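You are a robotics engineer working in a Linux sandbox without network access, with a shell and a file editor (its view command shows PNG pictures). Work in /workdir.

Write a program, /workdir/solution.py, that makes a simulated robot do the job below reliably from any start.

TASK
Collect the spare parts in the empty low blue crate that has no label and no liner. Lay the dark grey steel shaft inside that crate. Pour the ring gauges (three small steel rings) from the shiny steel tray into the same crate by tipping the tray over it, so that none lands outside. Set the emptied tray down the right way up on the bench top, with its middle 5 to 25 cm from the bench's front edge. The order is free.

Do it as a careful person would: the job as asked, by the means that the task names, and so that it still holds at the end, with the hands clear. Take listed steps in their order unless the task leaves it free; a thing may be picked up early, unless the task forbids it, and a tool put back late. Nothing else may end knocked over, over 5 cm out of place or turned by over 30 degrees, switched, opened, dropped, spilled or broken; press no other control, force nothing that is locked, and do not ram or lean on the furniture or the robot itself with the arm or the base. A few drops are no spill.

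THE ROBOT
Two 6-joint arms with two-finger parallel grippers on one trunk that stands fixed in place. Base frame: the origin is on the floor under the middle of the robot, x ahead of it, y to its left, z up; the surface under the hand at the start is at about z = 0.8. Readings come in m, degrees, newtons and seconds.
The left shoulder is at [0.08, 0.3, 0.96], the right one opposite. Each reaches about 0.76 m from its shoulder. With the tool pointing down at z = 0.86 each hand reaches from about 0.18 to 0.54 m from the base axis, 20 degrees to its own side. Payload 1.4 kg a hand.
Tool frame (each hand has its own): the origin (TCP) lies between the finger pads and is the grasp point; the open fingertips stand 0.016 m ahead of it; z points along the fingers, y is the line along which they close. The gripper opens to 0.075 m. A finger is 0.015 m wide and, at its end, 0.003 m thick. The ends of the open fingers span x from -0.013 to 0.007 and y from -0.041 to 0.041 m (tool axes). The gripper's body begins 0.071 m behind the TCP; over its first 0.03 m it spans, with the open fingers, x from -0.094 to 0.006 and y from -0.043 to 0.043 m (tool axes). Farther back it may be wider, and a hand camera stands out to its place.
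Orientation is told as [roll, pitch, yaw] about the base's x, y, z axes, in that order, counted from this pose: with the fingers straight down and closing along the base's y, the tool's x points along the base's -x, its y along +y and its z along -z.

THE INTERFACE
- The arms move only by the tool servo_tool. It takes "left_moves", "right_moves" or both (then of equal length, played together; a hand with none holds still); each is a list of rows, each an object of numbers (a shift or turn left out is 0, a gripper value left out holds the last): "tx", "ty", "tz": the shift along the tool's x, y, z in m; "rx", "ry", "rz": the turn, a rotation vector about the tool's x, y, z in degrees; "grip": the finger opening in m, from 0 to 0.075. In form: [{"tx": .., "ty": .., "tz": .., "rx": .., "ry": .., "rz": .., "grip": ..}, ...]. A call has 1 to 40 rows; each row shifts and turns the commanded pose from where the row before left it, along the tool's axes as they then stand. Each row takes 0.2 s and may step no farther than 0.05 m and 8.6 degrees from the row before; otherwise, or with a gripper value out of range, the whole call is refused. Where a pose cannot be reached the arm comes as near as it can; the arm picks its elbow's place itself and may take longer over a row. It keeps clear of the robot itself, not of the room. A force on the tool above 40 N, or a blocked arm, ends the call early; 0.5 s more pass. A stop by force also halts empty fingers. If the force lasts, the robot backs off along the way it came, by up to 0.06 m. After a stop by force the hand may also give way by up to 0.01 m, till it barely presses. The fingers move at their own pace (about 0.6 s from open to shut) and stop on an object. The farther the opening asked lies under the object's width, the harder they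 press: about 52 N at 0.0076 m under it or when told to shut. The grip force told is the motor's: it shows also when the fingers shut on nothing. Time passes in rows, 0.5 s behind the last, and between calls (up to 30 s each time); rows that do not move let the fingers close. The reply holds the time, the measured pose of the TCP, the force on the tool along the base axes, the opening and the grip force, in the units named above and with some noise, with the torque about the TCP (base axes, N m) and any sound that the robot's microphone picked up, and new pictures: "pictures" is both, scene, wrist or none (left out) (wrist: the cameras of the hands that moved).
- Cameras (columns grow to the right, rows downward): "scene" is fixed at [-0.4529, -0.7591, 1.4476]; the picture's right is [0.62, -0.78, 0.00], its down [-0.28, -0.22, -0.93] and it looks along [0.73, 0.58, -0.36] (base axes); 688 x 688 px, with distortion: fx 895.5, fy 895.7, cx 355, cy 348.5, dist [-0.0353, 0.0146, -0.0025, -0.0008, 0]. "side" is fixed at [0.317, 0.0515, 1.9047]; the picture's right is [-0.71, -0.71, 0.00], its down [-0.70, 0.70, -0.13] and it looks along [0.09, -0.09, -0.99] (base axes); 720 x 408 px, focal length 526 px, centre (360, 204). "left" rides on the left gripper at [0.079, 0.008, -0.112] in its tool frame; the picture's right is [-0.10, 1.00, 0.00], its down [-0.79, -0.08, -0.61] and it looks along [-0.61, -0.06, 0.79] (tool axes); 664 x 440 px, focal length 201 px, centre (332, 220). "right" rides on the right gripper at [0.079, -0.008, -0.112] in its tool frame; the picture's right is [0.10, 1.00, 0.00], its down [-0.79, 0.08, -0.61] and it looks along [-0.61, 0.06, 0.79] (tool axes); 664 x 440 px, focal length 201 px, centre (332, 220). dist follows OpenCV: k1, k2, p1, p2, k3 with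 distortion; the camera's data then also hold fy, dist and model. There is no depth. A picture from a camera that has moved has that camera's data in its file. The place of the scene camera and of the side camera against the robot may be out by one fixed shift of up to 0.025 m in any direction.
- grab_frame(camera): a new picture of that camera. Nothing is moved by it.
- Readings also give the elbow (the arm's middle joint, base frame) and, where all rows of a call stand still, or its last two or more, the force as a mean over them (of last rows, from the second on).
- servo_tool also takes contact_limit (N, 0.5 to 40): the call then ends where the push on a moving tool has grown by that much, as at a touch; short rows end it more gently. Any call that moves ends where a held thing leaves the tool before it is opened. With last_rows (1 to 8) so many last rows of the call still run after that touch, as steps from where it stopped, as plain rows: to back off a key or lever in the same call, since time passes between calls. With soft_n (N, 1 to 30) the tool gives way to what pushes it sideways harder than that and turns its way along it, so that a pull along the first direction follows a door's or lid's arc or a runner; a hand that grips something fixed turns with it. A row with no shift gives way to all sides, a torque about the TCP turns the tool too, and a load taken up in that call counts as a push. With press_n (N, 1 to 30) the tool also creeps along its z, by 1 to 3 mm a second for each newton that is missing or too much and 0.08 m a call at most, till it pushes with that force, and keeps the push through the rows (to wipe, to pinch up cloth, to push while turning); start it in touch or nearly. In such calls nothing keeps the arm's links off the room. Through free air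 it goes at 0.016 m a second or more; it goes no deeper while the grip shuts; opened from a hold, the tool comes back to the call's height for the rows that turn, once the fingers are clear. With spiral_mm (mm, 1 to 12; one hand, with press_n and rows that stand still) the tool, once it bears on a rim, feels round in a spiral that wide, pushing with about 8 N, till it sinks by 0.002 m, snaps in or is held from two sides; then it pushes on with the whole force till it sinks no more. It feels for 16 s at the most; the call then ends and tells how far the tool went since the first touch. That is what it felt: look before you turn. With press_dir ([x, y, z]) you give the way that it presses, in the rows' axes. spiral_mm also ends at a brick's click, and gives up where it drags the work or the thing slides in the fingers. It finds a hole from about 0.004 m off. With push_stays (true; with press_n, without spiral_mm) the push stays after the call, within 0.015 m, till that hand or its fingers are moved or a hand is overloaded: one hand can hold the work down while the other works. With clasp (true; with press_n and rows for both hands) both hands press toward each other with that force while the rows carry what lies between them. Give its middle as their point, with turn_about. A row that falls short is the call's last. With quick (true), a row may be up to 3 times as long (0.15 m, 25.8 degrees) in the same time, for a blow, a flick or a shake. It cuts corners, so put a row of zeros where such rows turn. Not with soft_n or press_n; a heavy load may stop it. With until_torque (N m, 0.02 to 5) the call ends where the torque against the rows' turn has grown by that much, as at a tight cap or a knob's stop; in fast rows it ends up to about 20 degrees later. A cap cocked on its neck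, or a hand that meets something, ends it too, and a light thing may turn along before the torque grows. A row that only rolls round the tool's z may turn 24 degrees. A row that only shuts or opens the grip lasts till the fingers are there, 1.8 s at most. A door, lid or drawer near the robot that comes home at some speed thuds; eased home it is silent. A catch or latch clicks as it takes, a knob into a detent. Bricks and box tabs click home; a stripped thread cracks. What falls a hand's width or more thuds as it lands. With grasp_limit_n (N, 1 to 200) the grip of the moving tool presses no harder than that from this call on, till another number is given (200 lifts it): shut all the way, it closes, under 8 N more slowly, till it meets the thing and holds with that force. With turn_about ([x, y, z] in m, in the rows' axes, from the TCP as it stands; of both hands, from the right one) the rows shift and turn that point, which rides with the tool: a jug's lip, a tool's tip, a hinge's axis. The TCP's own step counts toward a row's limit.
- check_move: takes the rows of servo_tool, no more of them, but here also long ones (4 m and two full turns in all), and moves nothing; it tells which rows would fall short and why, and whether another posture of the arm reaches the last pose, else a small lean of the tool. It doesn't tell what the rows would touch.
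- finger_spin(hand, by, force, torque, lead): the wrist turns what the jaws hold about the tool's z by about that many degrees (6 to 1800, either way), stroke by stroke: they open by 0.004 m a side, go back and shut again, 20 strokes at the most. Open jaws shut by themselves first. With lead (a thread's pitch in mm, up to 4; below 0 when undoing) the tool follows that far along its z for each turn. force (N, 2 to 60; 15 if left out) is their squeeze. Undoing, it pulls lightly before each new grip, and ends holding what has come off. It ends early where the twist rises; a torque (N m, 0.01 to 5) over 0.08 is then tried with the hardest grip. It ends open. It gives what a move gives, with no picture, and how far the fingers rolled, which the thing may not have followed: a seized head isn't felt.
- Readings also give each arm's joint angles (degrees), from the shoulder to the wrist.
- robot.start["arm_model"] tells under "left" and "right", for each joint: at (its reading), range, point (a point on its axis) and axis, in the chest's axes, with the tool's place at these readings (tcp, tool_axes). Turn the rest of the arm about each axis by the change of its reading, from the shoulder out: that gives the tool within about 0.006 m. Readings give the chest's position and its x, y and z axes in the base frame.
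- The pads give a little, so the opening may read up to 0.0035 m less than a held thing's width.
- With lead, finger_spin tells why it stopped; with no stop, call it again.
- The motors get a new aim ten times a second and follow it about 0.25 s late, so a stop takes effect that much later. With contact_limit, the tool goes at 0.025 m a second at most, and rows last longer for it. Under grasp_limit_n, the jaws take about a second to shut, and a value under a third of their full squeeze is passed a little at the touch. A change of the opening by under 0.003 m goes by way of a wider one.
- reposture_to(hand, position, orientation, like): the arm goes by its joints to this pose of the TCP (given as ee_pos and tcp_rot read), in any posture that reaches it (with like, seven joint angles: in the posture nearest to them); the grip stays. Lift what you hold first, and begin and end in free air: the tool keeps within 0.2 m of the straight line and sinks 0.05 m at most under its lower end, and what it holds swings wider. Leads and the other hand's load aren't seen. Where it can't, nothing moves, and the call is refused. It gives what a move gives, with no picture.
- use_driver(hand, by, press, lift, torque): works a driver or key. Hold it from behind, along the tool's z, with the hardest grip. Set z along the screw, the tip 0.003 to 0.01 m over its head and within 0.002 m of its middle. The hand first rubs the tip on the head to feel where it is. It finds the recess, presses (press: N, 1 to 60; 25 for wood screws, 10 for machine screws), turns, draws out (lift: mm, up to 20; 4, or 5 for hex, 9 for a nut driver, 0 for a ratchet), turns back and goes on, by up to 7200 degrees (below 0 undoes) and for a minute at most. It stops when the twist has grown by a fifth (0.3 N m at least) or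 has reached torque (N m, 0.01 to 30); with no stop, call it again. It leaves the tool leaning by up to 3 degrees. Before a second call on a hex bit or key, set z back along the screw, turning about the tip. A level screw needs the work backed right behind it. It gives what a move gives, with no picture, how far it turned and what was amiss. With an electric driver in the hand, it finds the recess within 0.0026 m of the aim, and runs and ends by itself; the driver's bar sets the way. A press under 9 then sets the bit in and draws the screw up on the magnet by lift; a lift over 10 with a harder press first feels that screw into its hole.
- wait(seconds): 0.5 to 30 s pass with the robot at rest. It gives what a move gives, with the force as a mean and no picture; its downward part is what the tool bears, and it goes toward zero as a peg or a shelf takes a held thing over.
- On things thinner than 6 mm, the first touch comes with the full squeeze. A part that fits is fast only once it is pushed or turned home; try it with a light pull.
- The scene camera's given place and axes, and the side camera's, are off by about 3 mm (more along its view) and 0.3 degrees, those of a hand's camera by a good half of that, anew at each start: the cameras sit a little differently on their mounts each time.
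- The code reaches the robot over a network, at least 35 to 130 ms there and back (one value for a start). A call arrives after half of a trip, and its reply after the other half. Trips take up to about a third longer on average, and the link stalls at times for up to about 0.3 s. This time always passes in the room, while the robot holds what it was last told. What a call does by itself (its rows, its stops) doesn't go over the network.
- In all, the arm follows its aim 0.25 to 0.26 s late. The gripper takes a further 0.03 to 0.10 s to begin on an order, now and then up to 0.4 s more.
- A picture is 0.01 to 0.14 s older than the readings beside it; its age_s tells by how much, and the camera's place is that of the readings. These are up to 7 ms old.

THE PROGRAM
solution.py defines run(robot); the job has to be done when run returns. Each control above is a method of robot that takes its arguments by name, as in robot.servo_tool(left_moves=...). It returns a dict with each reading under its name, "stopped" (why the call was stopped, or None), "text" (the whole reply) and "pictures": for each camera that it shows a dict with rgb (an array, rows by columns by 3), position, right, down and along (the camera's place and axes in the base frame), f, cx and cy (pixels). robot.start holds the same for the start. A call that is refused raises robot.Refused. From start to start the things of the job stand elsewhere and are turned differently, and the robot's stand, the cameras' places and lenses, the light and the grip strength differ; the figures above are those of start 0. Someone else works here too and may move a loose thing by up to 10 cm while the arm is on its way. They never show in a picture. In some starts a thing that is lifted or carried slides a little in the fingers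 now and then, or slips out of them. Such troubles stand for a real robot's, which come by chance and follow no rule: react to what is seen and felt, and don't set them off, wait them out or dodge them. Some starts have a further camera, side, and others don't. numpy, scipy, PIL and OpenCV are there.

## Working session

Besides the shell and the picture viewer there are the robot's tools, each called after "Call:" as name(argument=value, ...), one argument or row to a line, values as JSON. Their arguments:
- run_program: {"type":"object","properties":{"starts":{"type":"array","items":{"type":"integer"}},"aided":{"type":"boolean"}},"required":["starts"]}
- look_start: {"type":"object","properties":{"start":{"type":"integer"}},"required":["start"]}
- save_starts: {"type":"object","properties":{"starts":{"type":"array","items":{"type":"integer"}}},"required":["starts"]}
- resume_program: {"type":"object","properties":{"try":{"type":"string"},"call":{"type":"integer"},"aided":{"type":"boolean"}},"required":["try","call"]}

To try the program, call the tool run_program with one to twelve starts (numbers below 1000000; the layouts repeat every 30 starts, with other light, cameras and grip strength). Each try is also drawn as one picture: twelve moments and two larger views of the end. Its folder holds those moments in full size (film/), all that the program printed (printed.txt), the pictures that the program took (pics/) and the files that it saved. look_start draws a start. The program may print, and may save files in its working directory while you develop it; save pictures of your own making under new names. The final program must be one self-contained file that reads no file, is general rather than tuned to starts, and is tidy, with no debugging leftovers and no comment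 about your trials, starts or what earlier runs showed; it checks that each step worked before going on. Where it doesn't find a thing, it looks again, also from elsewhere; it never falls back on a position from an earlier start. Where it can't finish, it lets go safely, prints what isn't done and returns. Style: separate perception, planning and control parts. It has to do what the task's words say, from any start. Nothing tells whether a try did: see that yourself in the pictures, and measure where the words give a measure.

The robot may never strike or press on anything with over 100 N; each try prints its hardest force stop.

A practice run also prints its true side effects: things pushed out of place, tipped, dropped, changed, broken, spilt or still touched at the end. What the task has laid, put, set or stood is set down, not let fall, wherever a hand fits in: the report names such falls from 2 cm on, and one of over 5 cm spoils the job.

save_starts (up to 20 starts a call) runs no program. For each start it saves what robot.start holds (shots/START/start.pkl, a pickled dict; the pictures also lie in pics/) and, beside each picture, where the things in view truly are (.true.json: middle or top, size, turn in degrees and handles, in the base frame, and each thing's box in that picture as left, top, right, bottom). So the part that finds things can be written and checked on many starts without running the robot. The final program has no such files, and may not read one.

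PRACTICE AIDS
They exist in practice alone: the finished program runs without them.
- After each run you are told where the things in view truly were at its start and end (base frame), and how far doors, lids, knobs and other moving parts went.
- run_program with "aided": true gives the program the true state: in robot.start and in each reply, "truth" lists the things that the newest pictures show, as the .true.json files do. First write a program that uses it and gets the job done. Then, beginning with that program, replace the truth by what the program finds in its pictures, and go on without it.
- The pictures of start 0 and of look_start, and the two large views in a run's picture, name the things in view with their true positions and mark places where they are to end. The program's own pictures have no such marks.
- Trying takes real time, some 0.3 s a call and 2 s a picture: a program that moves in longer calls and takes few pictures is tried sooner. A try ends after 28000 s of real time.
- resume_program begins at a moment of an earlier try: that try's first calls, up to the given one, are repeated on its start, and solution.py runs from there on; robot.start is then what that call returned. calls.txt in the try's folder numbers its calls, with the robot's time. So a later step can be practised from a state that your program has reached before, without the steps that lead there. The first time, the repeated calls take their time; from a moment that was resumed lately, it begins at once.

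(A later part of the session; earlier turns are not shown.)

Call:
run_program(
  starts=[90,91,92,93,94,95,96,97,98,99,100,101],
)

```text
start 90: the program ran to its end; ended at 131 s after 86 calls; force stops 0; side effects: none; picture: runs/009_start90/film.png
truly, at the start (base frame, m): dark steel shaft middle [0.445, 0.324, 0.805], turned -1.0 degrees; empty low crate top [0.475, 0.05, 0.814], turned 0.0 degrees; steel wash tray middle [0.47, -0.27, 0.822], turned 0.0 degrees; empty low crate middle [0.475, 0.05, 0.837], turned 0.0 degrees; 12 mm GO ring gauge middle [0.378, -0.27, 0.809], turned -90.0 degrees; 6 mm GO ring gauge middle [0.47, -0.27, 0.809], turned -90.0 degrees; 5 mm GO ring gauge middle [0.424, -0.27, 0.809], turned -90.0 degrees; front of the inspection bench top [0.465, -0.5, 0.8], turned -90.0 degrees; 8 mm GO ring gauge middle [0.635, -0.235, 0.805], turned -103.0 degrees; left bench drawer middle [0.493, 0.23, 0.652], slid to 0.0 (shut 0.0, open 0.34); steel shaft middle [0.655, 0.352, 0.819], turned -90.0 degrees; steel shaft middle [0.665, 0.35, 0.819], turned -90.0 degrees; 10 mm GO ring gauge middle [0.635, -0.155, 0.805], turned -78.0 degrees; steel shaft middle [0.675, 0.352, 0.819], turned -90.0 degrees; steel shaft middle [0.686, 0.35, 0.819], turned -90.0 degrees; dial needle middle [0.664, -0.43, 0.931], turned to -0.1 degrees (shut 0.0, open 576.0)
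truly, at the end (base frame, m): dark steel shaft middle [0.385, 0.063, 0.819], turned -90.0 degrees; empty low crate top [0.475, 0.05, 0.814], turned 0.0 degrees; steel wash tray middle [0.457, -0.377, 0.822], turned -75.0 degrees; empty low crate middle [0.475, 0.05, 0.837], turned 0.0 degrees; 12 mm GO ring gauge middle [0.437, 0.017, 0.819], turned -102.0 degrees; 6 mm GO ring gauge middle [0.431, 0.067, 0.829], turned 178.0 degrees; 5 mm GO ring gauge middle [0.468, -0.001, 0.83], turned -53.0 degrees; front of the inspection bench top [0.465, -0.5, 0.8], turned -90.0 degrees; 8 mm GO ring gauge middle [0.638, -0.235, 0.805], turned -105.0 degrees; 10 mm GO ring gauge middle [0.635, -0.155, 0.805], turned -78.0 degrees; left bench drawer middle [0.493, 0.23, 0.652], slid to 0.0 (shut 0.0, open 0.34); steel shaft middle [0.655, 0.352, 0.819], turned -90.0 degrees; steel shaft middle [0.665, 0.35, 0.819], turned -90.0 degrees; dial arm middle [0.688, -0.434, 0.925], turned to -0.0 degrees (shut 0.0, open 100.0)
truly, parts that move: left bench drawer slides from 0 (shut) to 340 (open) mm: 0 at the start, 0 to 0 on the way, 0 at the end; dial needle turns from 0 (shut) to 576 (open) degrees: -0.1 at the start, -0.1 to -0.1 on the way, -0.1 at the end; dial plunger slides from 0 (shut) to 8 (open) mm: -0 at the start, -0 to -0 on the way, -0 at the end; dial arm turns from 0 (shut) to 100 (open) degrees: -0 at the start, -0 to -0 on the way, -0 at the end; lid of the gauge case turns from 0 (shut) to 105 (open) degrees: -0 at the start, -0 to -0 on the way, -0 at the end; sliding jaw of the caliper slides from 0 (shut) to 130 (open) mm: 20 at the start, 20 to 20 on the way, 20 at the end
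The job is done.

start 91: the program ran to its end; ended at 187 s after 112 calls; force stops 0; side effects: none; picture: runs/009_start91/film.png
truly, at the start (base frame, m): dark steel shaft middle [0.488, 0.395, 0.805], turned -168.0 degrees; empty low crate top [0.475, 0.0, 0.814], turned 0.0 degrees; steel wash tray middle [0.47, -0.32, 0.822], turned 0.0 degrees; empty low crate middle [0.475, 0.0, 0.837], turned 0.0 degrees; 12 mm GO ring gauge middle [0.378, -0.32, 0.809], turned -90.0 degrees; 6 mm GO ring gauge middle [0.47, -0.32, 0.809], turned -90.0 degrees; 5 mm GO ring gauge middle [0.424, -0.32, 0.809], turned -90.0 degrees; front of the inspection bench top [0.465, -0.55, 0.8], turned -90.0 degrees; 8 mm GO ring gauge middle [0.635, -0.285, 0.805], turned -103.0 degrees; 10 mm GO ring gauge middle [0.635, -0.205, 0.805], turned -78.0 degrees; dial plunger middle [0.675, -0.48, 0.874], slid to -0.0 (shut 0.0, open 0.008); dial arm middle [0.688, -0.484, 0.925], turned to -0.0 degrees (shut 0.0, open 100.0); lid of the gauge case middle [0.779, -0.25, 0.824], turned to -0.0 degrees (shut 0.0, open 105.0); wooden gauge case middle [0.78, -0.25, 0.81], turned -90.0 degrees; steel shaft middle [0.751, -0.056, 0.805], turned -180.0 degrees
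truly, at the end (base frame, m): dark steel shaft middle [0.389, 0.041, 0.819], turned 78.0 degrees; empty low crate top [0.475, 0.0, 0.814], turned 0.0 degrees; steel wash tray middle [0.462, -0.433, 0.822], turned -75.0 degrees; empty low crate middle [0.475, 0.0, 0.837], turned 0.0 degrees; 12 mm GO ring gauge middle [0.428, -0.016, 0.825], turned -54.0 degrees; 6 mm GO ring gauge middle [0.454, -0.018, 0.819], turned 3.0 degrees; 5 mm GO ring gauge middle [0.428, 0.025, 0.83], turned -59.0 degrees; front of the inspection bench top [0.465, -0.55, 0.8], turned -90.0 degrees; 10 mm GO ring gauge middle [0.635, -0.205, 0.805], turned -78.0 degrees; 8 mm GO ring gauge middle [0.636, -0.285, 0.805], turned -104.0 degrees; left bench drawer middle [0.493, 0.18, 0.652], slid to 0.0 (shut 0.0, open 0.34)
truly, parts that move: dial plunger slides from 0 (shut) to 8 (open) mm: -0 at the start, -0 to -0 on the way, -0 at the end; dial arm turns from 0 (shut) to 100 (open) degrees: -0 at the start, -0 to -0 on the way, -0 at the end; lid of the gauge case turns from 0 (shut) to 105 (open) degrees: -0 at the start, -0 to -0 on the way, -0 at the end; left bench drawer slides from 0 (shut) to 340 (open) mm: 0 at the start, 0 to 0 on the way, 0 at the end; sliding jaw of the caliper slides from 0 (shut) to 130 (open) mm: 20 at the start, 20 to 20 on the way, 20 at the end
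Setback: the left hand stopped: stopped in row 2 (left hand): the arm was blocked (forearm on something outside); the commanded pose is now the measured one.
Setback: the left hand stopped: stopped in row 4 (left hand): the arm was blocked (forearm on something outside); the commanded pose is now the measured one.
The job is done.

start 92: the program ran to its end; ended at 164 s after 99 calls; force stops 0; side effects: none; picture: runs/009_start92/film.png
truly, at the start (base frame, m): dark steel shaft middle [0.469, 0.395, 0.805], turned -76.0 degrees; empty low crate top [0.525, 0.0, 0.814], turned 0.0 degrees; steel wash tray middle [0.52, -0.32, 0.822], turned 0.0 degrees; empty low crate middle [0.525, 0.0, 0.837], turned 0.0 degrees; 12 mm GO ring gauge middle [0.428, -0.32, 0.809], turned -90.0 degrees; 6 mm GO ring gauge middle [0.52, -0.32, 0.809], turned -90.0 degrees; 5 mm GO ring gauge middle [0.474, -0.32, 0.809], turned -90.0 degrees; front of the inspection bench top [0.515, -0.55, 0.8], turned -90.0 degrees; 8 mm GO ring gauge middle [0.685, -0.285, 0.805], turned -103.0 degrees; 10 mm GO ring gauge middle [0.685, -0.205, 0.805], turned -78.0 degrees; dial plunger middle [0.725, -0.48, 0.874], slid to -0.0 (shut 0.0, open 0.008); dial arm middle [0.738, -0.484, 0.925], turned to -0.0 degrees (shut 0.0, open 100.0); lid of the gauge case middle [0.829, -0.25, 0.824], turned to -0.0 degrees (shut 0.0, open 105.0); wooden gauge case middle [0.83, -0.25, 0.81], turned -90.0 degrees
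truly, at the end (base frame, m): dark steel shaft middle [0.469, 0.003, 0.819], turned 79.0 degrees; empty low crate top [0.525, 0.0, 0.814], turned 0.0 degrees; steel wash tray middle [0.508, -0.433, 0.822], turned -74.0 degrees; empty low crate middle [0.525, 0.0, 0.837], turned 0.0 degrees; 12 mm GO ring gauge middle [0.494, -0.301, 0.809], turned -89.0 degrees; 6 mm GO ring gauge middle [0.423, 0.052, 0.819], turned -47.0 degrees; 5 mm GO ring gauge middle [0.453, 0.083, 0.819], turned 3.0 degrees; front of the inspection bench top [0.515, -0.55, 0.8], turned -90.0 degrees
truly, parts that move: dial plunger slides from 0 (shut) to 8 (open) mm: -0 at the start, -0 to -0 on the way, -0 at the end; dial arm turns from 0 (shut) to 100 (open) degrees: -0 at the start, -0 to -0 on the way, -0 at the end; lid of the gauge case turns from 0 (shut) to 105 (open) degrees: -0 at the start, -0 to -0 on the way, -0 at the end; left bench drawer slides from 0 (shut) to 340 (open) mm: 0 at the start, 0 to 0 on the way, 0 at the end; dial needle turns from 0 (shut) to 576 (open) degrees: -0.1 at the start, -0.1 to -0.1 on the way, -0.1 at the end; sliding jaw of the caliper slides from 0 (shut) to 130 (open) mm: 20 at the start, 20 to 20 on the way, 20 at the end
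Not done: 2 of 3 rings show in the crate.

start 93: the program ran to its end; ended at 126 s after 84 calls; force stops 0; side effects: none; picture: runs/009_start93/film.png
truly, at the start (base frame, m): dark steel shaft middle [0.431, 0.399, 0.805], turned -138.0 degrees; empty low crate top [0.475, 0.05, 0.814], turned 0.0 degrees; steel wash tray middle [0.47, -0.27, 0.822], turned 0.0 degrees; empty low crate middle [0.475, 0.05, 0.837], turned 0.0 degrees; 12 mm GO ring gauge middle [0.378, -0.27, 0.809], turned -90.0 degrees; 6 mm GO ring gauge middle [0.47, -0.27, 0.809], turned -90.0 degrees; 5 mm GO ring gauge middle [0.424, -0.27, 0.809], turned -90.0 degrees; front of the inspection bench top [0.465, -0.5, 0.8], turned -90.0 degrees; 8 mm GO ring gauge middle [0.635, -0.235, 0.805], turned -103.0 degrees; left bench drawer middle [0.493, 0.23, 0.652], slid to 0.0 (shut 0.0, open 0.34); 10 mm GO ring gauge middle [0.635, -0.155, 0.805], turned -78.0 degrees; dial needle middle [0.664, -0.43, 0.931], turned to -0.1 degrees (shut 0.0, open 576.0); steel shaft middle [0.706, 0.351, 0.819], turned -90.0 degrees; dial arm middle [0.688, -0.434, 0.925], turned to -0.0 degrees (shut 0.0, open 100.0); steel shaft middle [0.716, 0.351, 0.819], turned -90.0 degrees; steel shaft middle [0.726, 0.351, 0.819], turned -90.0 degrees
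truly, at the end (base frame, m): dark steel shaft middle [0.418, 0.034, 0.819], turned 90.0 degrees; empty low crate top [0.475, 0.05, 0.814], turned 0.0 degrees; steel wash tray middle [0.467, -0.363, 0.822], turned -76.0 degrees; empty low crate middle [0.475, 0.05, 0.837], turned 0.0 degrees; 12 mm GO ring gauge middle [0.461, 0.022, 0.819], turned -133.0 degrees; 6 mm GO ring gauge middle [0.373, 0.222, 0.829], turned -96.0 degrees; 5 mm GO ring gauge middle [0.383, 0.042, 0.819], turned 42.0 degrees; front of the inspection bench top [0.465, -0.5, 0.8], turned -90.0 degrees; 8 mm GO ring gauge middle [0.636, -0.235, 0.805], turned -103.0 degrees; 10 mm GO ring gauge middle [0.635, -0.155, 0.805], turned -78.0 degrees; left bench drawer middle [0.493, 0.23, 0.652], slid to 0.0 (shut 0.0, open 0.34); dial arm middle [0.688, -0.434, 0.925], turned to -0.0 degrees (shut 0.0, open 100.0)
truly, parts that move: left bench drawer slides from 0 (shut) to 340 (open) mm: 0 at the start, 0 to 0 on the way, 0 at the end; dial needle turns from 0 (shut) to 576 (open) degrees: -0.1 at the start, -0.1 to -0.1 on the way, -0.1 at the end; dial arm turns from 0 (shut) to 100 (open) degrees: -0 at the start, -0 to -0 on the way, -0 at the end; lid of the gauge case turns from 0 (shut) to 105 (open) degrees: -0 at the start, -0 to -0 on the way, -0 at the end; dial plunger slides from 0 (shut) to 8 (open) mm: -0 at the start, -0 to -0 on the way, -0 at the end; sliding jaw of the caliper slides from 0 (shut) to 130 (open) mm: 20 at the start, 20 to 20 on the way, 20 at the end
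The job is done.

start 94: the program ran to its end; ended at 122 s after 87 calls; force stops 0; side effects: none; picture: runs/009_start94/film.png
truly, at the start (base frame, m): dark steel shaft middle [0.462, 0.292, 0.805], turned -170.0 degrees; empty low crate top [0.475, 0.0, 0.814], turned 0.0 degrees; steel wash tray middle [0.47, -0.32, 0.822], turned 0.0 degrees; empty low crate middle [0.475, 0.0, 0.837], turned 0.0 degrees; 12 mm GO ring gauge middle [0.378, -0.32, 0.809], turned -90.0 degrees; 6 mm GO ring gauge middle [0.47, -0.32, 0.809], turned -90.0 degrees; 5 mm GO ring gauge middle [0.424, -0.32, 0.809], turned -90.0 degrees; front of the inspection bench top [0.465, -0.55, 0.8], turned -90.0 degrees; 8 mm GO ring gauge middle [0.635, -0.285, 0.805], turned -103.0 degrees; 10 mm GO ring gauge middle [0.635, -0.205, 0.805], turned -78.0 degrees; dial needle middle [0.664, -0.48, 0.931], turned to -0.1 degrees (shut 0.0, open 576.0); dial plunger middle [0.675, -0.48, 0.874], slid to -0.0 (shut 0.0, open 0.008); dial arm middle [0.688, -0.484, 0.925], turned to -0.0 degrees (shut 0.0, open 100.0); lid of the gauge case middle [0.779, -0.25, 0.824], turned to -0.0 degrees (shut 0.0, open 105.0); wooden gauge case middle [0.78, -0.25, 0.81], turned -90.0 degrees; steel shaft middle [0.751, -0.056, 0.805], turned -180.0 degrees
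truly, at the end (base frame, m): dark steel shaft middle [0.403, 0.004, 0.819], turned -100.0 degrees; empty low crate top [0.475, 0.0, 0.814], turned 0.0 degrees; steel wash tray middle [0.45, -0.426, 0.822], turned -75.0 degrees; empty low crate middle [0.475, 0.0, 0.837], turned 0.0 degrees; 12 mm GO ring gauge middle [0.423, -0.04, 0.819], turned -121.0 degrees; 6 mm GO ring gauge middle [0.464, -0.05, 0.819], turned 103.0 degrees; 5 mm GO ring gauge middle [0.423, 0.0, 0.83], turned 83.0 degrees; front of the inspection bench top [0.465, -0.55, 0.8], turned -90.0 degrees; 10 mm GO ring gauge middle [0.635, -0.205, 0.805], turned -78.0 degrees; 8 mm GO ring gauge middle [0.638, -0.285, 0.805], turned -105.0 degrees; left bench drawer middle [0.493, 0.18, 0.652], slid to 0.0 (shut 0.0, open 0.34)
truly, parts that move: dial needle turns from 0 (shut) to 576 (open) degrees: -0.1 at the start, -0.1 to -0.1 on the way, -0.1 at the end; dial plunger slides from 0 (shut) to 8 (open) mm: -0 at the start, -0 to -0 on the way, -0 at the end; dial arm turns from 0 (shut) to 100 (open) degrees: -0 at the start, -0 to -0 on the way, -0 at the end; lid of the gauge case turns from 0 (shut) to 105 (open) degrees: -0 at the start, -0 to -0 on the way, -0 at the end; left bench drawer slides from 0 (shut) to 340 (open) mm: 0 at the start, 0 to 0 on the way, 0 at the end; sliding jaw of the caliper slides from 0 (shut) to 130 (open) mm: 20 at the start, 20 to 20 on the way, 20 at the end
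The job is done.

start 95: the program ran to its end; ended at 146 s after 93 calls; force stops 0; side effects: none; picture: runs/009_start95/film.png
truly, at the start (base frame, m): dark steel shaft middle [0.425, 0.272, 0.805], turned -15.0 degrees; empty low crate top [0.475, -0.05, 0.814], turned 0.0 degrees; steel wash tray middle [0.47, -0.37, 0.822], turned 0.0 degrees; empty low crate middle [0.475, -0.05, 0.837], turned 0.0 degrees; 12 mm GO ring gauge middle [0.378, -0.37, 0.809], turned -90.0 degrees; 6 mm GO ring gauge middle [0.47, -0.37, 0.809], turned -90.0 degrees; 5 mm GO ring gauge middle [0.424, -0.37, 0.809], turned -90.0 degrees; front of the inspection bench top [0.465, -0.6, 0.8], turned -90.0 degrees; 8 mm GO ring gauge middle [0.635, -0.335, 0.805], turned -103.0 degrees; 10 mm GO ring gauge middle [0.635, -0.255, 0.805], turned -78.0 degrees; left bench drawer middle [0.493, 0.13, 0.652], slid to 0.0 (shut 0.0, open 0.34); magnifying glass middle [0.48, 0.18, 0.628], turned -80.0 degrees; steel shaft middle [0.706, 0.251, 0.819], turned -90.0 degrees; steel shaft middle [0.716, 0.251, 0.819], turned -90.0 degrees; steel shaft middle [0.726, 0.251, 0.819], turned -90.0 degrees; steel shaft middle [0.737, 0.249, 0.819], turned -90.0 degrees
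truly, at the end (base frame, m): dark steel shaft middle [0.456, -0.031, 0.819], turned -89.0 degrees; empty low crate top [0.475, -0.05, 0.814], turned 0.0 degrees; steel wash tray middle [0.464, -0.472, 0.822], turned -76.0 degrees; empty low crate middle [0.475, -0.05, 0.837], turned 0.0 degrees; 12 mm GO ring gauge middle [0.352, -0.22, 0.829], turned 93.0 degrees; 6 mm GO ring gauge middle [0.386, -0.12, 0.83], turned 171.0 degrees; 5 mm GO ring gauge middle [0.4, -0.029, 0.819], turned -22.0 degrees; front of the inspection bench top [0.465, -0.6, 0.8], turned -90.0 degrees; 8 mm GO ring gauge middle [0.635, -0.335, 0.805], turned -103.0 degrees; 10 mm GO ring gauge middle [0.635, -0.255, 0.805], turned -78.0 degrees; dial arm middle [0.688, -0.534, 0.925], turned to -0.0 degrees (shut 0.0, open 100.0); dial plunger middle [0.675, -0.53, 0.874], slid to -0.0 (shut 0.0, open 0.008)
truly, parts that move: left bench drawer slides from 0 (shut) to 340 (open) mm: 0 at the start, 0 to 0 on the way, 0 at the end; dial needle turns from 0 (shut) to 576 (open) degrees: -0.1 at the start, -0.1 to -0.1 on the way, -0.1 at the end; dial plunger slides from 0 (shut) to 8 (open) mm: -0 at the start, -0 to -0 on the way, -0 at the end; dial arm turns from 0 (shut) to 100 (open) degrees: -0 at the start, -0 to -0 on the way, -0 at the end; lid of the gauge case turns from 0 (shut) to 105 (open) degrees: -0 at the start, -0 to -0 on the way, -0 at the end; sliding jaw of the caliper slides from 0 (shut) to 130 (open) mm: 20 at the start, 20 to 20 on the way, 20 at the end
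The job is done.

start 96: the program ran to its end; ended at 122 s after 83 calls; force stops 0; side effects: none; picture: runs/009_start96/film.png
truly, at the start (base frame, m): dark steel shaft middle [0.536, 0.425, 0.805], turned 82.0 degrees; empty low crate top [0.475, 0.05, 0.814], turned 0.0 degrees; steel wash tray middle [0.47, -0.27, 0.822], turned 0.0 degrees; empty low crate middle [0.475, 0.05, 0.837], turned 0.0 degrees; 12 mm GO ring gauge middle [0.378, -0.27, 0.809], turned -90.0 degrees; 6 mm GO ring gauge middle [0.47, -0.27, 0.809], turned -90.0 degrees; 5 mm GO ring gauge middle [0.424, -0.27, 0.809], turned -90.0 degrees; front of the inspection bench top [0.465, -0.5, 0.8], turned -90.0 degrees; 8 mm GO ring gauge middle [0.635, -0.235, 0.805], turned -103.0 degrees; 10 mm GO ring gauge middle [0.635, -0.155, 0.805], turned -78.0 degrees; dial needle middle [0.664, -0.43, 0.931], turned to -0.1 degrees (shut 0.0, open 576.0); dial arm middle [0.688, -0.434, 0.925], turned to -0.0 degrees (shut 0.0, open 100.0); lid of the gauge case middle [0.779, -0.2, 0.824], turned to -0.0 degrees (shut 0.0, open 105.0); wooden gauge case middle [0.78, -0.2, 0.81], turned -90.0 degrees; steel shaft middle [0.655, 0.352, 0.819], turned -90.0 degrees; steel shaft middle [0.665, 0.35, 0.819], turned -90.0 degrees
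truly, at the end (base frame, m): dark steel shaft middle [0.388, 0.039, 0.819], turned 83.0 degrees; empty low crate top [0.475, 0.05, 0.814], turned 0.0 degrees; steel wash tray middle [0.458, -0.367, 0.822], turned -75.0 degrees; empty low crate middle [0.475, 0.05, 0.837], turned 0.0 degrees; 12 mm GO ring gauge middle [0.434, -0.106, 0.83], turned 61.0 degrees; 6 mm GO ring gauge middle [0.592, -0.004, 0.829], turned -1.0 degrees; 5 mm GO ring gauge middle [0.417, -0.11, 0.829], turned -94.0 degrees; front of the inspection bench top [0.465, -0.5, 0.8], turned -90.0 degrees; 8 mm GO ring gauge middle [0.636, -0.235, 0.805], turned -103.0 degrees; 10 mm GO ring gauge middle [0.635, -0.155, 0.805], turned -78.0 degrees; steel shaft middle [0.655, 0.352, 0.819], turned -90.0 degrees; left bench drawer middle [0.493, 0.23, 0.652], slid to 0.0 (shut 0.0, open 0.34); steel shaft middle [0.665, 0.35, 0.819], turned -90.0 degrees
truly, parts that move: dial needle turns from 0 (shut) to 576 (open) degrees: -0.1 at the start, -0.1 to -0.1 on the way, -0.1 at the end; dial arm turns from 0 (shut) to 100 (open) degrees: -0 at the start, -0 to -0 on the way, -0 at the end; lid of the gauge case turns from 0 (shut) to 105 (open) degrees: -0 at the start, -0 to -0 on the way, -0 at the end; left bench drawer slides from 0 (shut) to 340 (open) mm: 0 at the start, 0 to 0 on the way, 0 at the end; dial plunger slides from 0 (shut) to 8 (open) mm: -0 at the start, -0 to -0 on the way, -0 at the end; sliding jaw of the caliper slides from 0 (shut) to 130 (open) mm: 20 at the start, 20 to 20 on the way, 20 at the end
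The job is done.

start 97: the program ran to its end; ended at 124 s after 86 calls; force stops 0; side effects: none; picture: runs/009_start97/film.png
truly, at the start (base frame, m): dark steel shaft middle [0.474, 0.358, 0.805], turned 17.0 degrees; empty low crate top [0.475, 0.0, 0.814], turned 0.0 degrees; steel wash tray middle [0.47, -0.32, 0.822], turned 0.0 degrees; empty low crate middle [0.475, 0.0, 0.837], turned 0.0 degrees; 12 mm GO ring gauge middle [0.378, -0.32, 0.809], turned -90.0 degrees; 6 mm GO ring gauge middle [0.47, -0.32, 0.809], turned -90.0 degrees; 5 mm GO ring gauge middle [0.424, -0.32, 0.809], turned -90.0 degrees; front of the inspection bench top [0.465, -0.55, 0.8], turned -90.0 degrees; 8 mm GO ring gauge middle [0.635, -0.285, 0.805], turned -103.0 degrees; steel shaft middle [0.655, 0.302, 0.819], turned -90.0 degrees; 10 mm GO ring gauge middle [0.635, -0.205, 0.805], turned -78.0 degrees; steel shaft middle [0.665, 0.3, 0.819], turned -90.0 degrees; left bench drawer middle [0.493, 0.18, 0.652], slid to 0.0 (shut 0.0, open 0.34); steel shaft middle [0.675, 0.302, 0.819], turned -90.0 degrees; steel shaft middle [0.686, 0.3, 0.819], turned -90.0 degrees; steel shaft middle [0.696, 0.298, 0.819], turned -90.0 degrees
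truly, at the end (base frame, m): dark steel shaft middle [0.442, 0.007, 0.819], turned -90.0 degrees; empty low crate top [0.475, 0.0, 0.814], turned 0.0 degrees; steel wash tray middle [0.459, -0.43, 0.822], turned -74.0 degrees; empty low crate middle [0.475, 0.0, 0.837], turned 0.0 degrees; 12 mm GO ring gauge middle [0.457, -0.008, 0.824], turned -98.0 degrees; 6 mm GO ring gauge middle [0.416, -0.022, 0.819], turned 32.0 degrees; 5 mm GO ring gauge middle [0.387, 0.005, 0.819], turned -21.0 degrees; front of the inspection bench top [0.465, -0.55, 0.8], turned -90.0 degrees; 10 mm GO ring gauge middle [0.635, -0.205, 0.805], turned -78.0 degrees; 8 mm GO ring gauge middle [0.635, -0.285, 0.805], turned -103.0 degrees; steel shaft middle [0.655, 0.302, 0.819], turned -90.0 degrees; steel shaft middle [0.665, 0.3, 0.819], turned -90.0 degrees; steel shaft middle [0.675, 0.302, 0.819], turned -90.0 degrees; left bench drawer middle [0.493, 0.18, 0.652], slid to 0.0 (shut 0.0, open 0.34); steel shaft middle [0.686, 0.3, 0.819], turned -90.0 degrees
truly, parts that move: left bench drawer slides from 0 (shut) to 340 (open) mm: 0 at the start, 0 to 0 on the way, 0 at the end; dial needle turns from 0 (shut) to 576 (open) degrees: -0.1 at the start, -0.1 to -0.1 on the way, -0.1 at the end; dial plunger slides from 0 (shut) to 8 (open) mm: -0 at the start, -0 to -0 on the way, -0 at the end; dial arm turns from 0 (shut) to 100 (open) degrees: -0 at the start, -0 to -0 on the way, -0 at the end; lid of the gauge case turns from 0 (shut) to 105 (open) degrees: -0 at the start, -0 to -0 on the way, -0 at the end
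The job is done.

start 98: the program ran to its end; ended at 147 s after 99 calls; force stops 0; side effects: none; picture: runs/009_start98/film.png
truly, at the start (base frame, m): dark steel shaft middle [0.471, 0.302, 0.805], turned 5.0 degrees; empty low crate top [0.475, 0.0, 0.814], turned 0.0 degrees; steel wash tray middle [0.47, -0.32, 0.822], turned 0.0 degrees; empty low crate middle [0.475, 0.0, 0.837], turned 0.0 degrees; 12 mm GO ring gauge middle [0.378, -0.32, 0.809], turned -90.0 degrees; 6 mm GO ring gauge middle [0.47, -0.32, 0.809], turned -90.0 degrees; 5 mm GO ring gauge middle [0.424, -0.32, 0.809], turned -90.0 degrees; front of the inspection bench top [0.465, -0.55, 0.8], turned -90.0 degrees; 8 mm GO ring gauge middle [0.635, -0.285, 0.805], turned -103.0 degrees; 10 mm GO ring gauge middle [0.635, -0.205, 0.805], turned -78.0 degrees; dial arm middle [0.688, -0.484, 0.925], turned to -0.0 degrees (shut 0.0, open 100.0); lid of the gauge case middle [0.779, -0.25, 0.824], turned to -0.0 degrees (shut 0.0, open 105.0); wooden gauge case middle [0.78, -0.25, 0.81], turned -90.0 degrees; steel shaft middle [0.751, -0.056, 0.805], turned -180.0 degrees
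truly, at the end (base frame, m): dark steel shaft middle [0.439, -0.001, 0.819], turned -90.0 degrees; empty low crate top [0.475, 0.0, 0.814], turned 0.0 degrees; steel wash tray middle [0.46, -0.438, 0.822], turned -75.0 degrees; empty low crate middle [0.475, 0.0, 0.837], turned 0.0 degrees; 12 mm GO ring gauge middle [0.418, 0.031, 0.826], turned -87.0 degrees; 6 mm GO ring gauge middle [0.36, -0.004, 0.819], turned -29.0 degrees; 5 mm GO ring gauge middle [0.401, 0.018, 0.819], turned -27.0 degrees; front of the inspection bench top [0.465, -0.55, 0.8], turned -90.0 degrees; 10 mm GO ring gauge middle [0.635, -0.205, 0.805], turned -78.0 degrees; 8 mm GO ring gauge middle [0.64, -0.286, 0.805], turned -105.0 degrees; left bench drawer middle [0.493, 0.18, 0.652], slid to 0.0 (shut 0.0, open 0.34)
truly, parts that move: dial arm turns from 0 (shut) to 100 (open) degrees: -0 at the start, -0 to -0 on the way, -0 at the end; lid of the gauge case turns from 0 (shut) to 105 (open) degrees: -0 at the start, -0 to -0 on the way, -0 at the end; left bench drawer slides from 0 (shut) to 340 (open) mm: 0 at the start, 0 to 0 on the way, 0 at the end; dial plunger slides from 0 (shut) to 8 (open) mm: -0 at the start, -0 to -0 on the way, -0 at the end; sliding jaw of the caliper slides from 0 (shut) to 130 (open) mm: 20 at the start, 20 to 20 on the way, 20 at the end
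Setback: the right hand has lost what it held.
Setback: the left hand stopped: stopped in row 1 (right hand): the held thing left the tool; the commanded pose is now the measured one.
The job is done.

start 99: the program ran to its end; ended at 124 s after 85 calls; force stops 0; side effects: none; picture: runs/009_start99/film.png
truly, at the start (base frame, m): dark steel shaft middle [0.371, 0.24, 0.805], turned 178.0 degrees; empty low crate top [0.425, -0.05, 0.814], turned 0.0 degrees; steel wash tray middle [0.42, -0.37, 0.822], turned 0.0 degrees; empty low crate middle [0.425, -0.05, 0.837], turned 0.0 degrees; 12 mm GO ring gauge middle [0.328, -0.37, 0.809], turned -90.0 degrees; 6 mm GO ring gauge middle [0.42, -0.37, 0.809], turned -90.0 degrees; 5 mm GO ring gauge middle [0.374, -0.37, 0.809], turned -90.0 degrees; front of the inspection bench top [0.415, -0.6, 0.8], turned -90.0 degrees; 8 mm GO ring gauge middle [0.585, -0.335, 0.805], turned -103.0 degrees; 10 mm GO ring gauge middle [0.585, -0.255, 0.805], turned -78.0 degrees; steel shaft middle [0.656, 0.251, 0.819], turned -90.0 degrees; steel shaft middle [0.666, 0.251, 0.819], turned -90.0 degrees; steel shaft middle [0.676, 0.251, 0.819], turned -90.0 degrees; left bench drawer middle [0.443, 0.13, 0.652], slid to 0.0 (shut 0.0, open 0.34); steel shaft middle [0.687, 0.249, 0.819], turned -90.0 degrees; dial needle middle [0.614, -0.53, 0.931], turned to -0.1 degrees (shut 0.0, open 576.0)
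truly, at the end (base frame, m): dark steel shaft middle [0.36, -0.021, 0.819], turned 89.0 degrees; empty low crate top [0.425, -0.05, 0.814], turned 0.0 degrees; steel wash tray middle [0.408, -0.484, 0.822], turned -75.0 degrees; empty low crate middle [0.425, -0.05, 0.837], turned 0.0 degrees; 12 mm GO ring gauge middle [0.399, -0.095, 0.819], turned 146.0 degrees; 6 mm GO ring gauge middle [0.339, -0.18, 0.83], turned -138.0 degrees; 5 mm GO ring gauge middle [0.389, -0.042, 0.819], turned -163.0 degrees; front of the inspection bench top [0.415, -0.6, 0.8], turned -90.0 degrees; 10 mm GO ring gauge middle [0.585, -0.255, 0.805], turned -78.0 degrees; 8 mm GO ring gauge middle [0.59, -0.335, 0.805], turned -105.0 degrees; steel shaft middle [0.656, 0.251, 0.819], turned -90.0 degrees; steel shaft middle [0.666, 0.251, 0.819], turned -90.0 degrees; left bench drawer middle [0.443, 0.13, 0.652], slid to 0.0 (shut 0.0, open 0.34); steel shaft middle [0.676, 0.251, 0.819], turned -90.0 degrees; steel shaft middle [0.687, 0.249, 0.819], turned -90.0 degrees
truly, parts that move: left bench drawer slides from 0 (shut) to 340 (open) mm: 0 at the start, 0 to 0 on the way, 0 at the end; dial needle turns from 0 (shut) to 576 (open) degrees: -0.1 at the start, -0.1 to -0.1 on the way, -0.1 at the end; dial plunger slides from 0 (shut) to 8 (open) mm: -0 at the start, -0 to -0 on the way, -0 at the end; dial arm turns from 0 (shut) to 100 (open) degrees: -0 at the start, -0 to -0 on the way, -0 at the end; lid of the gauge case turns from 0 (shut) to 105 (open) degrees: -0 at the start, -0 to -0 on the way, -0 at the end
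The job is done.

start 100: the program ran to its end; ended at 127 s after 88 calls; force stops 0; side effects: none; picture: runs/009_start100/film.png
truly, at the start (base frame, m): dark steel shaft middle [0.487, 0.386, 0.805], turned 134.0 degrees; empty low crate top [0.475, 0.0, 0.814], turned 0.0 degrees; steel wash tray middle [0.47, -0.32, 0.822], turned 0.0 degrees; empty low crate middle [0.475, 0.0, 0.837], turned 0.0 degrees; 12 mm GO ring gauge middle [0.378, -0.32, 0.809], turned -90.0 degrees; 6 mm GO ring gauge middle [0.47, -0.32, 0.809], turned -90.0 degrees; 5 mm GO ring gauge middle [0.424, -0.32, 0.809], turned -90.0 degrees; front of the inspection bench top [0.465, -0.55, 0.8], turned -90.0 degrees; 8 mm GO ring gauge middle [0.635, -0.285, 0.805], turned -103.0 degrees; 10 mm GO ring gauge middle [0.635, -0.205, 0.805], turned -78.0 degrees; dial needle middle [0.664, -0.48, 0.931], turned to -0.1 degrees (shut 0.0, open 576.0); dial arm middle [0.688, -0.484, 0.925], turned to -0.0 degrees (shut 0.0, open 100.0); lid of the gauge case middle [0.779, -0.25, 0.824], turned to -0.0 degrees (shut 0.0, open 105.0); wooden gauge case middle [0.78, -0.25, 0.81], turned -90.0 degrees; steel shaft middle [0.751, -0.056, 0.805], turned -180.0 degrees
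truly, at the end (base frame, m): dark steel shaft middle [0.44, 0.002, 0.819], turned 90.0 degrees; empty low crate top [0.475, 0.0, 0.814], turned 0.0 degrees; steel wash tray middle [0.449, -0.432, 0.822], turned -75.0 degrees; empty low crate middle [0.475, 0.0, 0.837], turned 0.0 degrees; 12 mm GO ring gauge middle [0.413, -0.037, 0.819], turned -23.0 degrees; 6 mm GO ring gauge middle [0.433, -0.167, 0.829], turned 79.0 degrees; 5 mm GO ring gauge middle [0.39, 0.01, 0.83], turned -57.0 degrees; front of the inspection bench top [0.465, -0.55, 0.8], turned -90.0 degrees; 10 mm GO ring gauge middle [0.635, -0.205, 0.805], turned -78.0 degrees; 8 mm GO ring gauge middle [0.635, -0.285, 0.805], turned -103.0 degrees; left bench drawer middle [0.493, 0.18, 0.652], slid to 0.0 (shut 0.0, open 0.34)
truly, parts that move: dial needle turns from 0 (shut) to 576 (open) degrees: -0.1 at the start, -0.1 to -0.1 on the way, -0.1 at the end; dial arm turns from 0 (shut) to 100 (open) degrees: -0 at the start, -0 to -0 on the way, -0 at the end; lid of the gauge case turns from 0 (shut) to 105 (open) degrees: -0 at the start, -0 to -0 on the way, -0 at the end; left bench drawer slides from 0 (shut) to 340 (open) mm: 0 at the start, 0 to 0 on the way, 0 at the end; dial plunger slides from 0 (shut) to 8 (open) mm: -0 at the start, -0 to -0 on the way, -0 at the end; sliding jaw of the caliper slides from 0 (shut) to 130 (open) mm: 20 at the start, 20 to 20 on the way, 20 at the end
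The job is done.

start 101: the program ran to its end; ended at 262 s after 162 calls; force stops 0; side effects: none; picture: runs/009_start101/film.png
truly, at the start (base frame, m): dark steel shaft middle [0.509, 0.344, 0.805], turned 133.0 degrees; empty low crate top [0.525, 0.0, 0.814], turned 0.0 degrees; steel wash tray middle [0.52, -0.32, 0.822], turned 0.0 degrees; empty low crate middle [0.525, 0.0, 0.837], turned 0.0 degrees; 12 mm GO ring gauge middle [0.428, -0.32, 0.809], turned -90.0 degrees; 6 mm GO ring gauge middle [0.52, -0.32, 0.809], turned -90.0 degrees; 5 mm GO ring gauge middle [0.474, -0.32, 0.809], turned -90.0 degrees; front of the inspection bench top [0.515, -0.55, 0.8], turned -90.0 degrees; 8 mm GO ring gauge middle [0.685, -0.285, 0.805], turned -103.0 degrees; 10 mm GO ring gauge middle [0.685, -0.205, 0.805], turned -78.0 degrees; dial plunger middle [0.725, -0.48, 0.874], slid to -0.0 (shut 0.0, open 0.008); dial arm middle [0.738, -0.484, 0.925], turned to -0.0 degrees (shut 0.0, open 100.0); lid of the gauge case middle [0.829, -0.25, 0.824], turned to -0.0 degrees (shut 0.0, open 105.0); wooden gauge case middle [0.83, -0.25, 0.81], turned -90.0 degrees
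truly, at the end (base frame, m): dark steel shaft middle [0.44, -0.011, 0.819], turned -91.0 degrees; empty low crate top [0.525, 0.0, 0.814], turned 0.0 degrees; steel wash tray middle [0.509, -0.424, 0.822], turned -74.0 degrees; empty low crate middle [0.525, 0.0, 0.837], turned 0.0 degrees; 12 mm GO ring gauge middle [0.488, 0.008, 0.819], turned -35.0 degrees; 6 mm GO ring gauge middle [0.415, 0.021, 0.819], turned -86.0 degrees; 5 mm GO ring gauge middle [0.521, -0.007, 0.819], turned 174.0 degrees; front of the inspection bench top [0.515, -0.55, 0.8], turned -90.0 degrees; left bench drawer middle [0.543, 0.18, 0.652], slid to 0.0 (shut 0.0, open 0.34); 10 mm GO ring gauge middle [0.685, -0.205, 0.805], turned -78.0 degrees; 8 mm GO ring gauge middle [0.696, -0.285, 0.805], turned -105.0 degrees; steel shaft middle [0.756, 0.301, 0.819], turned -90.0 degrees; steel shaft middle [0.766, 0.301, 0.819], turned -90.0 degrees; steel shaft middle [0.776, 0.301, 0.819], turned -90.0 degrees; steel shaft middle [0.797, 0.006, 0.805], turned -180.0 degrees; steel shaft middle [0.798, -0.004, 0.805], turned -180.0 degrees
truly, parts that move: dial plunger slides from 0 (shut) to 8 (open) mm: -0 at the start, -0 to -0 on the way, -0 at the end; dial arm turns from 0 (shut) to 100 (open) degrees: -0 at the start, -0 to -0 on the way, -0 at the end; lid of the gauge case turns from 0 (shut) to 105 (open) degrees: -0 at the start, -0 to -0 on the way, -0 at the end; left bench drawer slides from 0 (shut) to 340 (open) mm: 0 at the start, 0 to 0 on the way, 0 at the end; dial needle turns from 0 (shut) to 576 (open) degrees: -0.1 at the start, -0.1 to -0.1 on the way, -0.1 at the end; sliding jaw of the caliper slides from 0 (shut) to 130 (open) mm: 20 at the start, 20 to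 20 on the way, 20 at the end
Setback: the right hand stopped: stopped in row 2 (right hand): the arm was blocked; the commanded pose is now the measured one.
The job is done.
```

```bash
cd /workdir/runs; cat > ../dev/ctx.sh <<'E'
# usage: ctx.sh dir pattern before after
grep -B${3:-4} -A${4:-2} -- "$2" /workdir/runs/$1/trace.txt | cut -c1-230
E
sh ../dev/ctx.sh 009_start91 'blocked' 4 1; echo; sh ../dev/ctx.sh 009_start101 'blocked' 8 2
```

```text
# shaft [0.495 0.4   0.805]/12.2
t=21.2 l p=[0.497 0.398 0.872] z=[ 0.05  0.   -1.  ] lag=[ 5 -2 34] F=[1.7, -0.1, 7.3] op=0.0359 q=[-12, 51, 56, 69, 90, -3]  the left forearm leant on something, up to 17 N
t=22.4 l p=[0.5   0.4   0.867] z=[ 0.06  0.01 -1.  ] lag=[15  0 61] F=[-9.8, -2.4, 12.2] op=0.0359 q=[-12, 51, 57, 68, 91, -3]  the left forearm leant on something, up to 25 N
t=23.4 l p=[0.501 0.401 0.862] z=[ 0.06  0.01 -1.  ] lag=[28  2 81] F=[-10.0, -2.8, 16.4] op=0.0359 q=[-12, 51, 58, 66, 91, -3]  the left forearm leant on something, up to 33 N | hardest press of base, trunk or arm so far: 33 N
t=24.7 l p=[0.5   0.4   0.871] z=[ 0.07  0.01 -1.  ] lag=[ 40   3 109] F=[-3.4, -0.6, 2.8] op=0.0359 q=[-12, 50, 58, 67, 91, -3] stopped in row 2 (left hand): the arm was blocked (forearm on something outside); the commanded pose 
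# SETBACK in take_shaft the left hand stopped: stopped in row 2 (left hand): the arm was blocked (forearm on something outside); the commanded pose is now the measured one
# SETBACK in lay_shaft the left hand stopped: stopped in row 2 (left hand): the arm was blocked (forearm on something outside); the commanded pose is now the measured one
# >> put_back
--
t=46.0 l p=[0.513 0.402 0.869] z=[ 0.09  0.02 -1.  ] lag=[20  3 17] F=[-5.2, -1.3, 5.3] op=0.0361 q=[-12, 52, 54, 67, 90, -3]  the left forearm leant on something, up to 16 N | hardest press of base, trunk or arm so far: 38 N | st
t=47.2 l p=[0.515 0.403 0.864] z=[ 0.11  0.02 -0.99] lag=[44  6 39] F=[-5.6, -2.9, 9.5] op=0.0361 q=[-12, 52, 56, 65, 90, -3]  the left forearm leant on something, up to 15 N | hardest press of base, trunk or arm so far: 38 N | st
t=48.4 l p=[0.514 0.403 0.861] z=[ 0.1   0.02 -0.99] lag=[67 10 53] F=[-2.6, -2.6, 13.9] op=0.0361 q=[-12, 52, 57, 64, 90, -3]  the left forearm leant on something, up to 20 N | hardest press of base, trunk or arm so far: 38 N | s
t=49.4 l p=[0.512 0.402 0.858] z=[ 0.09  0.02 -1.  ] lag=[88 13 62] F=[-1.9, -1.4, 16.3] op=0.0361 q=[-12, 53, 56, 65, 90, -3]  the left forearm leant on something, up to 24 N | hardest press of base, trunk or arm so far: 38 N | s
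t=50.8 l p=[0.526 0.404 0.863] z=[ 0.17  0.04 -0.99] lag=[128  20 103] F=[-4.5, -0.1, 0.7] op=0.0361 q=[-12, 51, 58, 60, 90, -3] stopped in row 4 (left hand): the arm was blocked (forearm on something outside); the commanded pose 
# SETBACK in take_shaft the left hand stopped: stopped in row 4 (left hand): the arm was blocked (forearm on something outside); the commanded pose is now the measured one
# SETBACK in lay_shaft the left hand stopped: stopped in row 4 (left hand): the arm was blocked (forearm on something outside); the commanded pose is now the measured one
# >> put_back

t=98.2 r p=[ 0.493 -0.023  0.902] z=[ 0.17  0.12 -0.98] lag=[ -3 -17  10] F=[-9.4, -8.4, 0.1] op=0.0029 q=[32, 62, 27, 76, 88, 0]  
t=100.5 r p=[0.532 0.015 0.957] z=[ 0.44  0.29 -0.85] lag=[ -5 -13 -39] F=[14.4, 9.1, 0.0] op=0.0029 q=[33, 50, 41, 54, 89, 1]  
t=102.5 r p=[0.582 0.046 1.019] z=[ 0.64  0.42 -0.64] lag=[ -8 -10 -49] F=[13.9, 8.8, 1.0] op=0.0029 q=[33, 49, 39, 39, 88, 1]  
t=103.9 r p=[0.626 0.071 1.026] z=[ 0.74  0.49 -0.46] lag=[ -9  -9 -56] F=[-5.4, -2.7, -5.3] op=0.0029 q=[32, 53, 39, 22, 88, 1]  
t=105.3 r p=[0.636 0.078 1.009] z=[ 0.8   0.53 -0.27] lag=[ -3  -4 -76] F=[11.5, 7.7, -3.5] op=0.0029 q=[32, 48, 63, -8, 88, 1]  
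t=106.5 r p=[0.616 0.063 1.03 ] z=[ 0.83  0.55 -0.07] lag=[  2   0 -77] F=[8.6, 5.5, -4.1] op=0.0029 q=[32, 40, 83, -31, 88, 2]  
t=107.8 r p=[0.602 0.054 1.028] z=[0.83 0.55 0.06] lag=[  5   2 -79] F=[8.3, 5.1, -5.4] op=0.0029 q=[32, 38, 94, -48, 88, 2]  
t=108.8 r p=[0.59  0.048 1.038] z=[0.82 0.54 0.19] lag=[  8   5 -70] F=[8.5, 5.3, -6.5] op=0.0029 q=[32, 38, 100, -61, 88, 2]  
t=110.3 r p=[0.58  0.04  0.994] z=[0.83 0.55 0.13] lag=[  10    7 -112] F=[0.5, 0.3, -1.8] op=0.0029 q=[32, 40, 105, -65, 88, 0] stopped in row 2 (right hand): the arm was blocked; the commanded pose is now the measured one stops 
# SETBACK in tip_tray the right hand stopped: stopped in row 2 (right hand): the arm was blocked; the commanded pose is now the measured one
# >> put_back
# >> put_back
```

```bash
cd /workdir/runs; sh ../dev/ctx.sh 009_start92 '>> tip_tray' 0 26; grep scene 009_start92/trace.txt | cut -c1-200;  sh ../dev/ctx.sh 009_start98 'lost what' 5 8
```

```text
# >> tip_tray
t=80.6 r p=[ 0.477 -0.328  0.961] z=[ 0.2   0.02 -0.98] lag=[ -6  -5 -22] F=[-3.2, -0.6, -8.8] op=0.0028 q=[-4, 33, 65, 71, 87, -8]  
t=81.9 r p=[ 0.488 -0.272  0.978] z=[ 0.25  0.03 -0.97] lag=[ -6  -6 -17] F=[-5.0, -1.6, -8.3] op=0.0028 q=[3, 33, 61, 71, 88, -5]  
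t=83.1 r p=[ 0.5   -0.217  0.985] z=[ 0.29  0.05 -0.96] lag=[ -5  -7 -12] F=[-2.6, -0.5, -5.2] op=0.0028 q=[10, 36, 55, 72, 89, -3]  
t=84.4 r p=[ 0.511 -0.16   0.975] z=[ 0.3   0.09 -0.95] lag=[ -3  -6 -14] F=[-4.0, -1.4, -6.3] op=0.0028 q=[17, 42, 48, 73, 89, -1]  
t=85.6 r p=[ 0.5   -0.116  0.985] z=[ 0.31  0.12 -0.94] lag=[ -4  -9 -14] F=[-4.6, -3.8, -7.4] op=0.0028 q=[22, 42, 45, 73, 89, 0]  
t=86.9 r p=[ 0.495 -0.07   0.99 ] z=[ 0.33  0.17 -0.93] lag=[ -2 -10 -15] F=[-10.5, -4.8, -10.9] op=0.0028 q=[27, 45, 39, 74, 89, 1]  
t=88.9 r p=[ 0.488 -0.029  0.895] z=[ 0.17  0.13 -0.98] lag=[ -5 -14  15] F=[1.5, -1.2, 3.6] op=0.0029 q=[31, 63, 28, 77, 88, 1]  
t=89.8 l p=[0.319 0.206 1.055] z=[ 0.29 -0.02 -0.96] lag=[ 1 -3  0] F=[1.0, -0.9, 0.8] op=0.0 q=[21, -2, 88, 78, 97, 19]  
# crate [0.524 0.002 0.8  ]/-0.5
t=90.7 r p=[ 0.488 -0.029  0.894] z=[ 0.17  0.13 -0.98] lag=[ -5 -14  15] F=[-2.5, -3.6, 3.3] op=0.0028 q=[31, 63, 28, 78, 88, 1]  
t=92.9 r p=[0.538 0.005 0.958] z=[ 0.47  0.29 -0.83] lag=[ -5 -13 -39] F=[-0.7, -0.2, -4.6] op=0.0028 q=[32, 52, 38, 56, 90, 1]  
t=94.7 r p=[0.578 0.031 1.011] z=[ 0.66  0.42 -0.62] lag=[ -5 -12 -57] F=[0.5, 1.5, -7.0] op=0.0028 q=[32, 46, 46, 37, 89, 0]  
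t=96.3 r p=[0.625 0.062 1.033] z=[ 0.76  0.49 -0.42] lag=[ -9 -10 -58] F=[-3.7, -2.4, -4.6] op=0.0028 q=[32, 51, 41, 23, 88, 1]  
t=97.7 r p=[0.642 0.071 1.008] z=[ 0.81  0.53 -0.24] lag=[ -2  -4 -81] F=[10.6, 6.9, -3.8] op=0.0027 q=[32, 48, 61, -6, 88, 1]  
t=99.0 r p=[0.618 0.055 1.032] z=[ 0.84  0.54 -0.04] lag=[  1   0 -79] F=[6.9, 4.8, -2.2] op=0.0027 q=[32, 38, 84, -29, 88, 1]  
t=100.2 r p=[0.605 0.047 1.029] z=[0.84 0.54 0.09] lag=[  5   3 -80] F=[6.0, 4.7, -6.2] op=0.0027 q=[32, 37, 94, -47, 88, 1]  
t=101.3 r p=[0.594 0.04  1.035] z=[0.82 0.53 0.21] lag=[  8   6 -74] F=[7.1, 3.9, -5.2] op=0.0027 q=[32, 38, 100, -60, 88, 2]  
t=102.3 r p=[0.581 0.031 1.046] z=[0.79 0.51 0.33] lag=[ 10   7 -64] F=[5.1, 4.0, -5.5] op=0.0027 q=[32, 38, 105, -72, 88, 2]  
t=103.4 r p=[0.573 0.025 1.077] z=[0.78 0.49 0.39] lag=[ 14  10 -69] F=[5.2, 2.9, -6.6] op=0.0027 q=[32, 34, 107, -74, 88, 2]  
t=104.6 r p=[0.563 0.018 1.129] z=[0.74 0.47 0.49] lag=[ 19  12 -68] F=[-0.2, 0.3, -6.9] op=0.0027 q=[32, 30, 107, -76, 88, 2]  heard: thud
t=105.5 r p=[0.562 0.018 1.131] z=[0.73 0.47 0.5 ] lag=[ 18  11 -66] F=[0.9, 1.1, -6.3] op=0.0027 q=[32, 30, 107, -76, 88, 3]  heard: thud
t=106.6 r p=[0.567 0.022 1.111] z=[0.75 0.47 0.47] lag=[  8   5 -43] F=[-5.1, -2.9, -2.8] op=0.0027 q=[32, 32, 107, -77, 89, 2]  
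t=107.8 r p=[0.595 0.038 1.026] z=[0.83 0.52 0.2 ] lag=[  1  -1 -49] F=[-5.2, -2.8, -1.6] op=0.0027 q=[32, 38, 101, -60, 89, 1]  
t=109.1 r p=[0.621 0.055 1.036] z=[ 0.85  0.53 -0.02] lag=[ -2  -4 -46] F=[-7.9, -4.6, -4.6] op=0.0027 q=[32, 39, 83, -30, 89, 1]  
t=110.5 r p=[0.636 0.063 1.028] z=[ 0.78  0.49 -0.39] lag=[ -6  -8 -41] F=[-12.8, -7.7, -7.6] op=0.0027 q=[32, 53, 41, 20, 89, 1]  
t=112.4 r p=[0.543 0.005 1.   ] z=[ 0.54  0.33 -0.77] lag=[ -6  -9 -39] F=[14.8, 8.0, 1.6] op=0.0027 q=[32, 47, 39, 55, 89, 1]  
# scene crate [0.524 0.002 0.8  ]/-0.6 tray [ 0.516 -0.318  0.8  ]/-0.4 shaft [0.475 0.394 0.805]/-76.8 rings 0 3 bias [array([ 1.6, -0.3, -1.6]), array([ 1.1, -0.4, -0.7])]
# scene crate [0.524 0.002 0.8  ]/-0.5 tray [ 0.516 -0.318  0.8  ]/-0.2 shaft [0.466 0.004 0.819]/79.6 rings 0 3 bias [array([ 1.9, -0.1, -1.7]), array([ 1.2, -0.6, -0.8])]
# scene crate [0.524 0.003 0.8  ]/-0.7 tray [ 0.503 -0.429  0.8  ]/-75.0 shaft [0.47  0.004 0.819]/78.9 rings 2 0 bias [array([ 1.8, -0.3, -1.2]), array([ 1.2, -0.5, -0.6])]
# scene crate [0.523 0.001 0.8  ]/0.3 tray [ 0.503 -0.429  0.8  ]/-75.0 shaft [0.47  0.004 0.819]/78.9 rings 2 0 bias [array([ 1.8,  0.4, -1.6]), array([ 1.7, -0.7, -1.2])]
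# scene crate [0.522 0.002 0.8  ]/0.0 tray [ 0.503 -0.429  0.8  ]/-75.0 shaft [0.47  0.004 0.819]/78.9 rings 2 0 bias [array([ 1.7, -1.4, -1.8]), array([ 0.9,  0.2, -1.4])]
t=61.3 r p=[ 0.438 -0.384  0.823] z=[-0.24  0.   -0.97] lag=[ 0 -2  4] F=[10.0, -2.2, 1.3] op=0.04 q=[-10, 58, 58, 79, 92, -10]  
t=62.9 r p=[ 0.437 -0.384  0.823] z=[-0.25  0.   -0.97] lag=[ 0 -2  4] F=[-4.7, 0.3, 1.1] op=0.0027 q=[-10, 58, 58, 79, 92, -10]  
t=64.5 r p=[ 0.442 -0.386  0.837] z=[-0.24 -0.01 -0.97] lag=[  3  -3 -16] F=[0.6, 0.8, -6.1] op=0.0027 q=[-10, 58, 55, 82, 93, -10]  
t=65.9 r p=[ 0.439 -0.387  0.873] z=[-0.19 -0.01 -0.98] lag=[  6  -5 -20] F=[11.8, -1.4, -4.7] op=0.0027 q=[-10, 52, 57, 83, 92, -11]  
t=67.3 r p=[ 0.428 -0.381  0.935] z=[-0.06  0.02 -1.  ] lag=[ 3 -2 -3] F=[10.9, -2.6, 2.9] op=0.0 q=[-11, 39, 63, 83, 90, -12]  
# SETBACK in take_tray the right hand has lost what it held
# >> put_back
# >> put_back
# >> survey
t=68.0 l p=[0.318 0.206 1.055] z=[ 0.31 -0.01 -0.95] lag=[-2 -5  3] F=[1.0, -0.9, 0.7] op=0.0 q=[18, -5, 91, 75, 92, 19] stopped in row 1 (right hand): the held thing left the tool; the commanded pose is now the measured one stopp
# SETBACK in survey the left hand stopped: stopped in row 1 (right hand): the held thing left the tool; the commanded pose is now the measured one
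# >> put_back
# >> put_back
# >> survey
```

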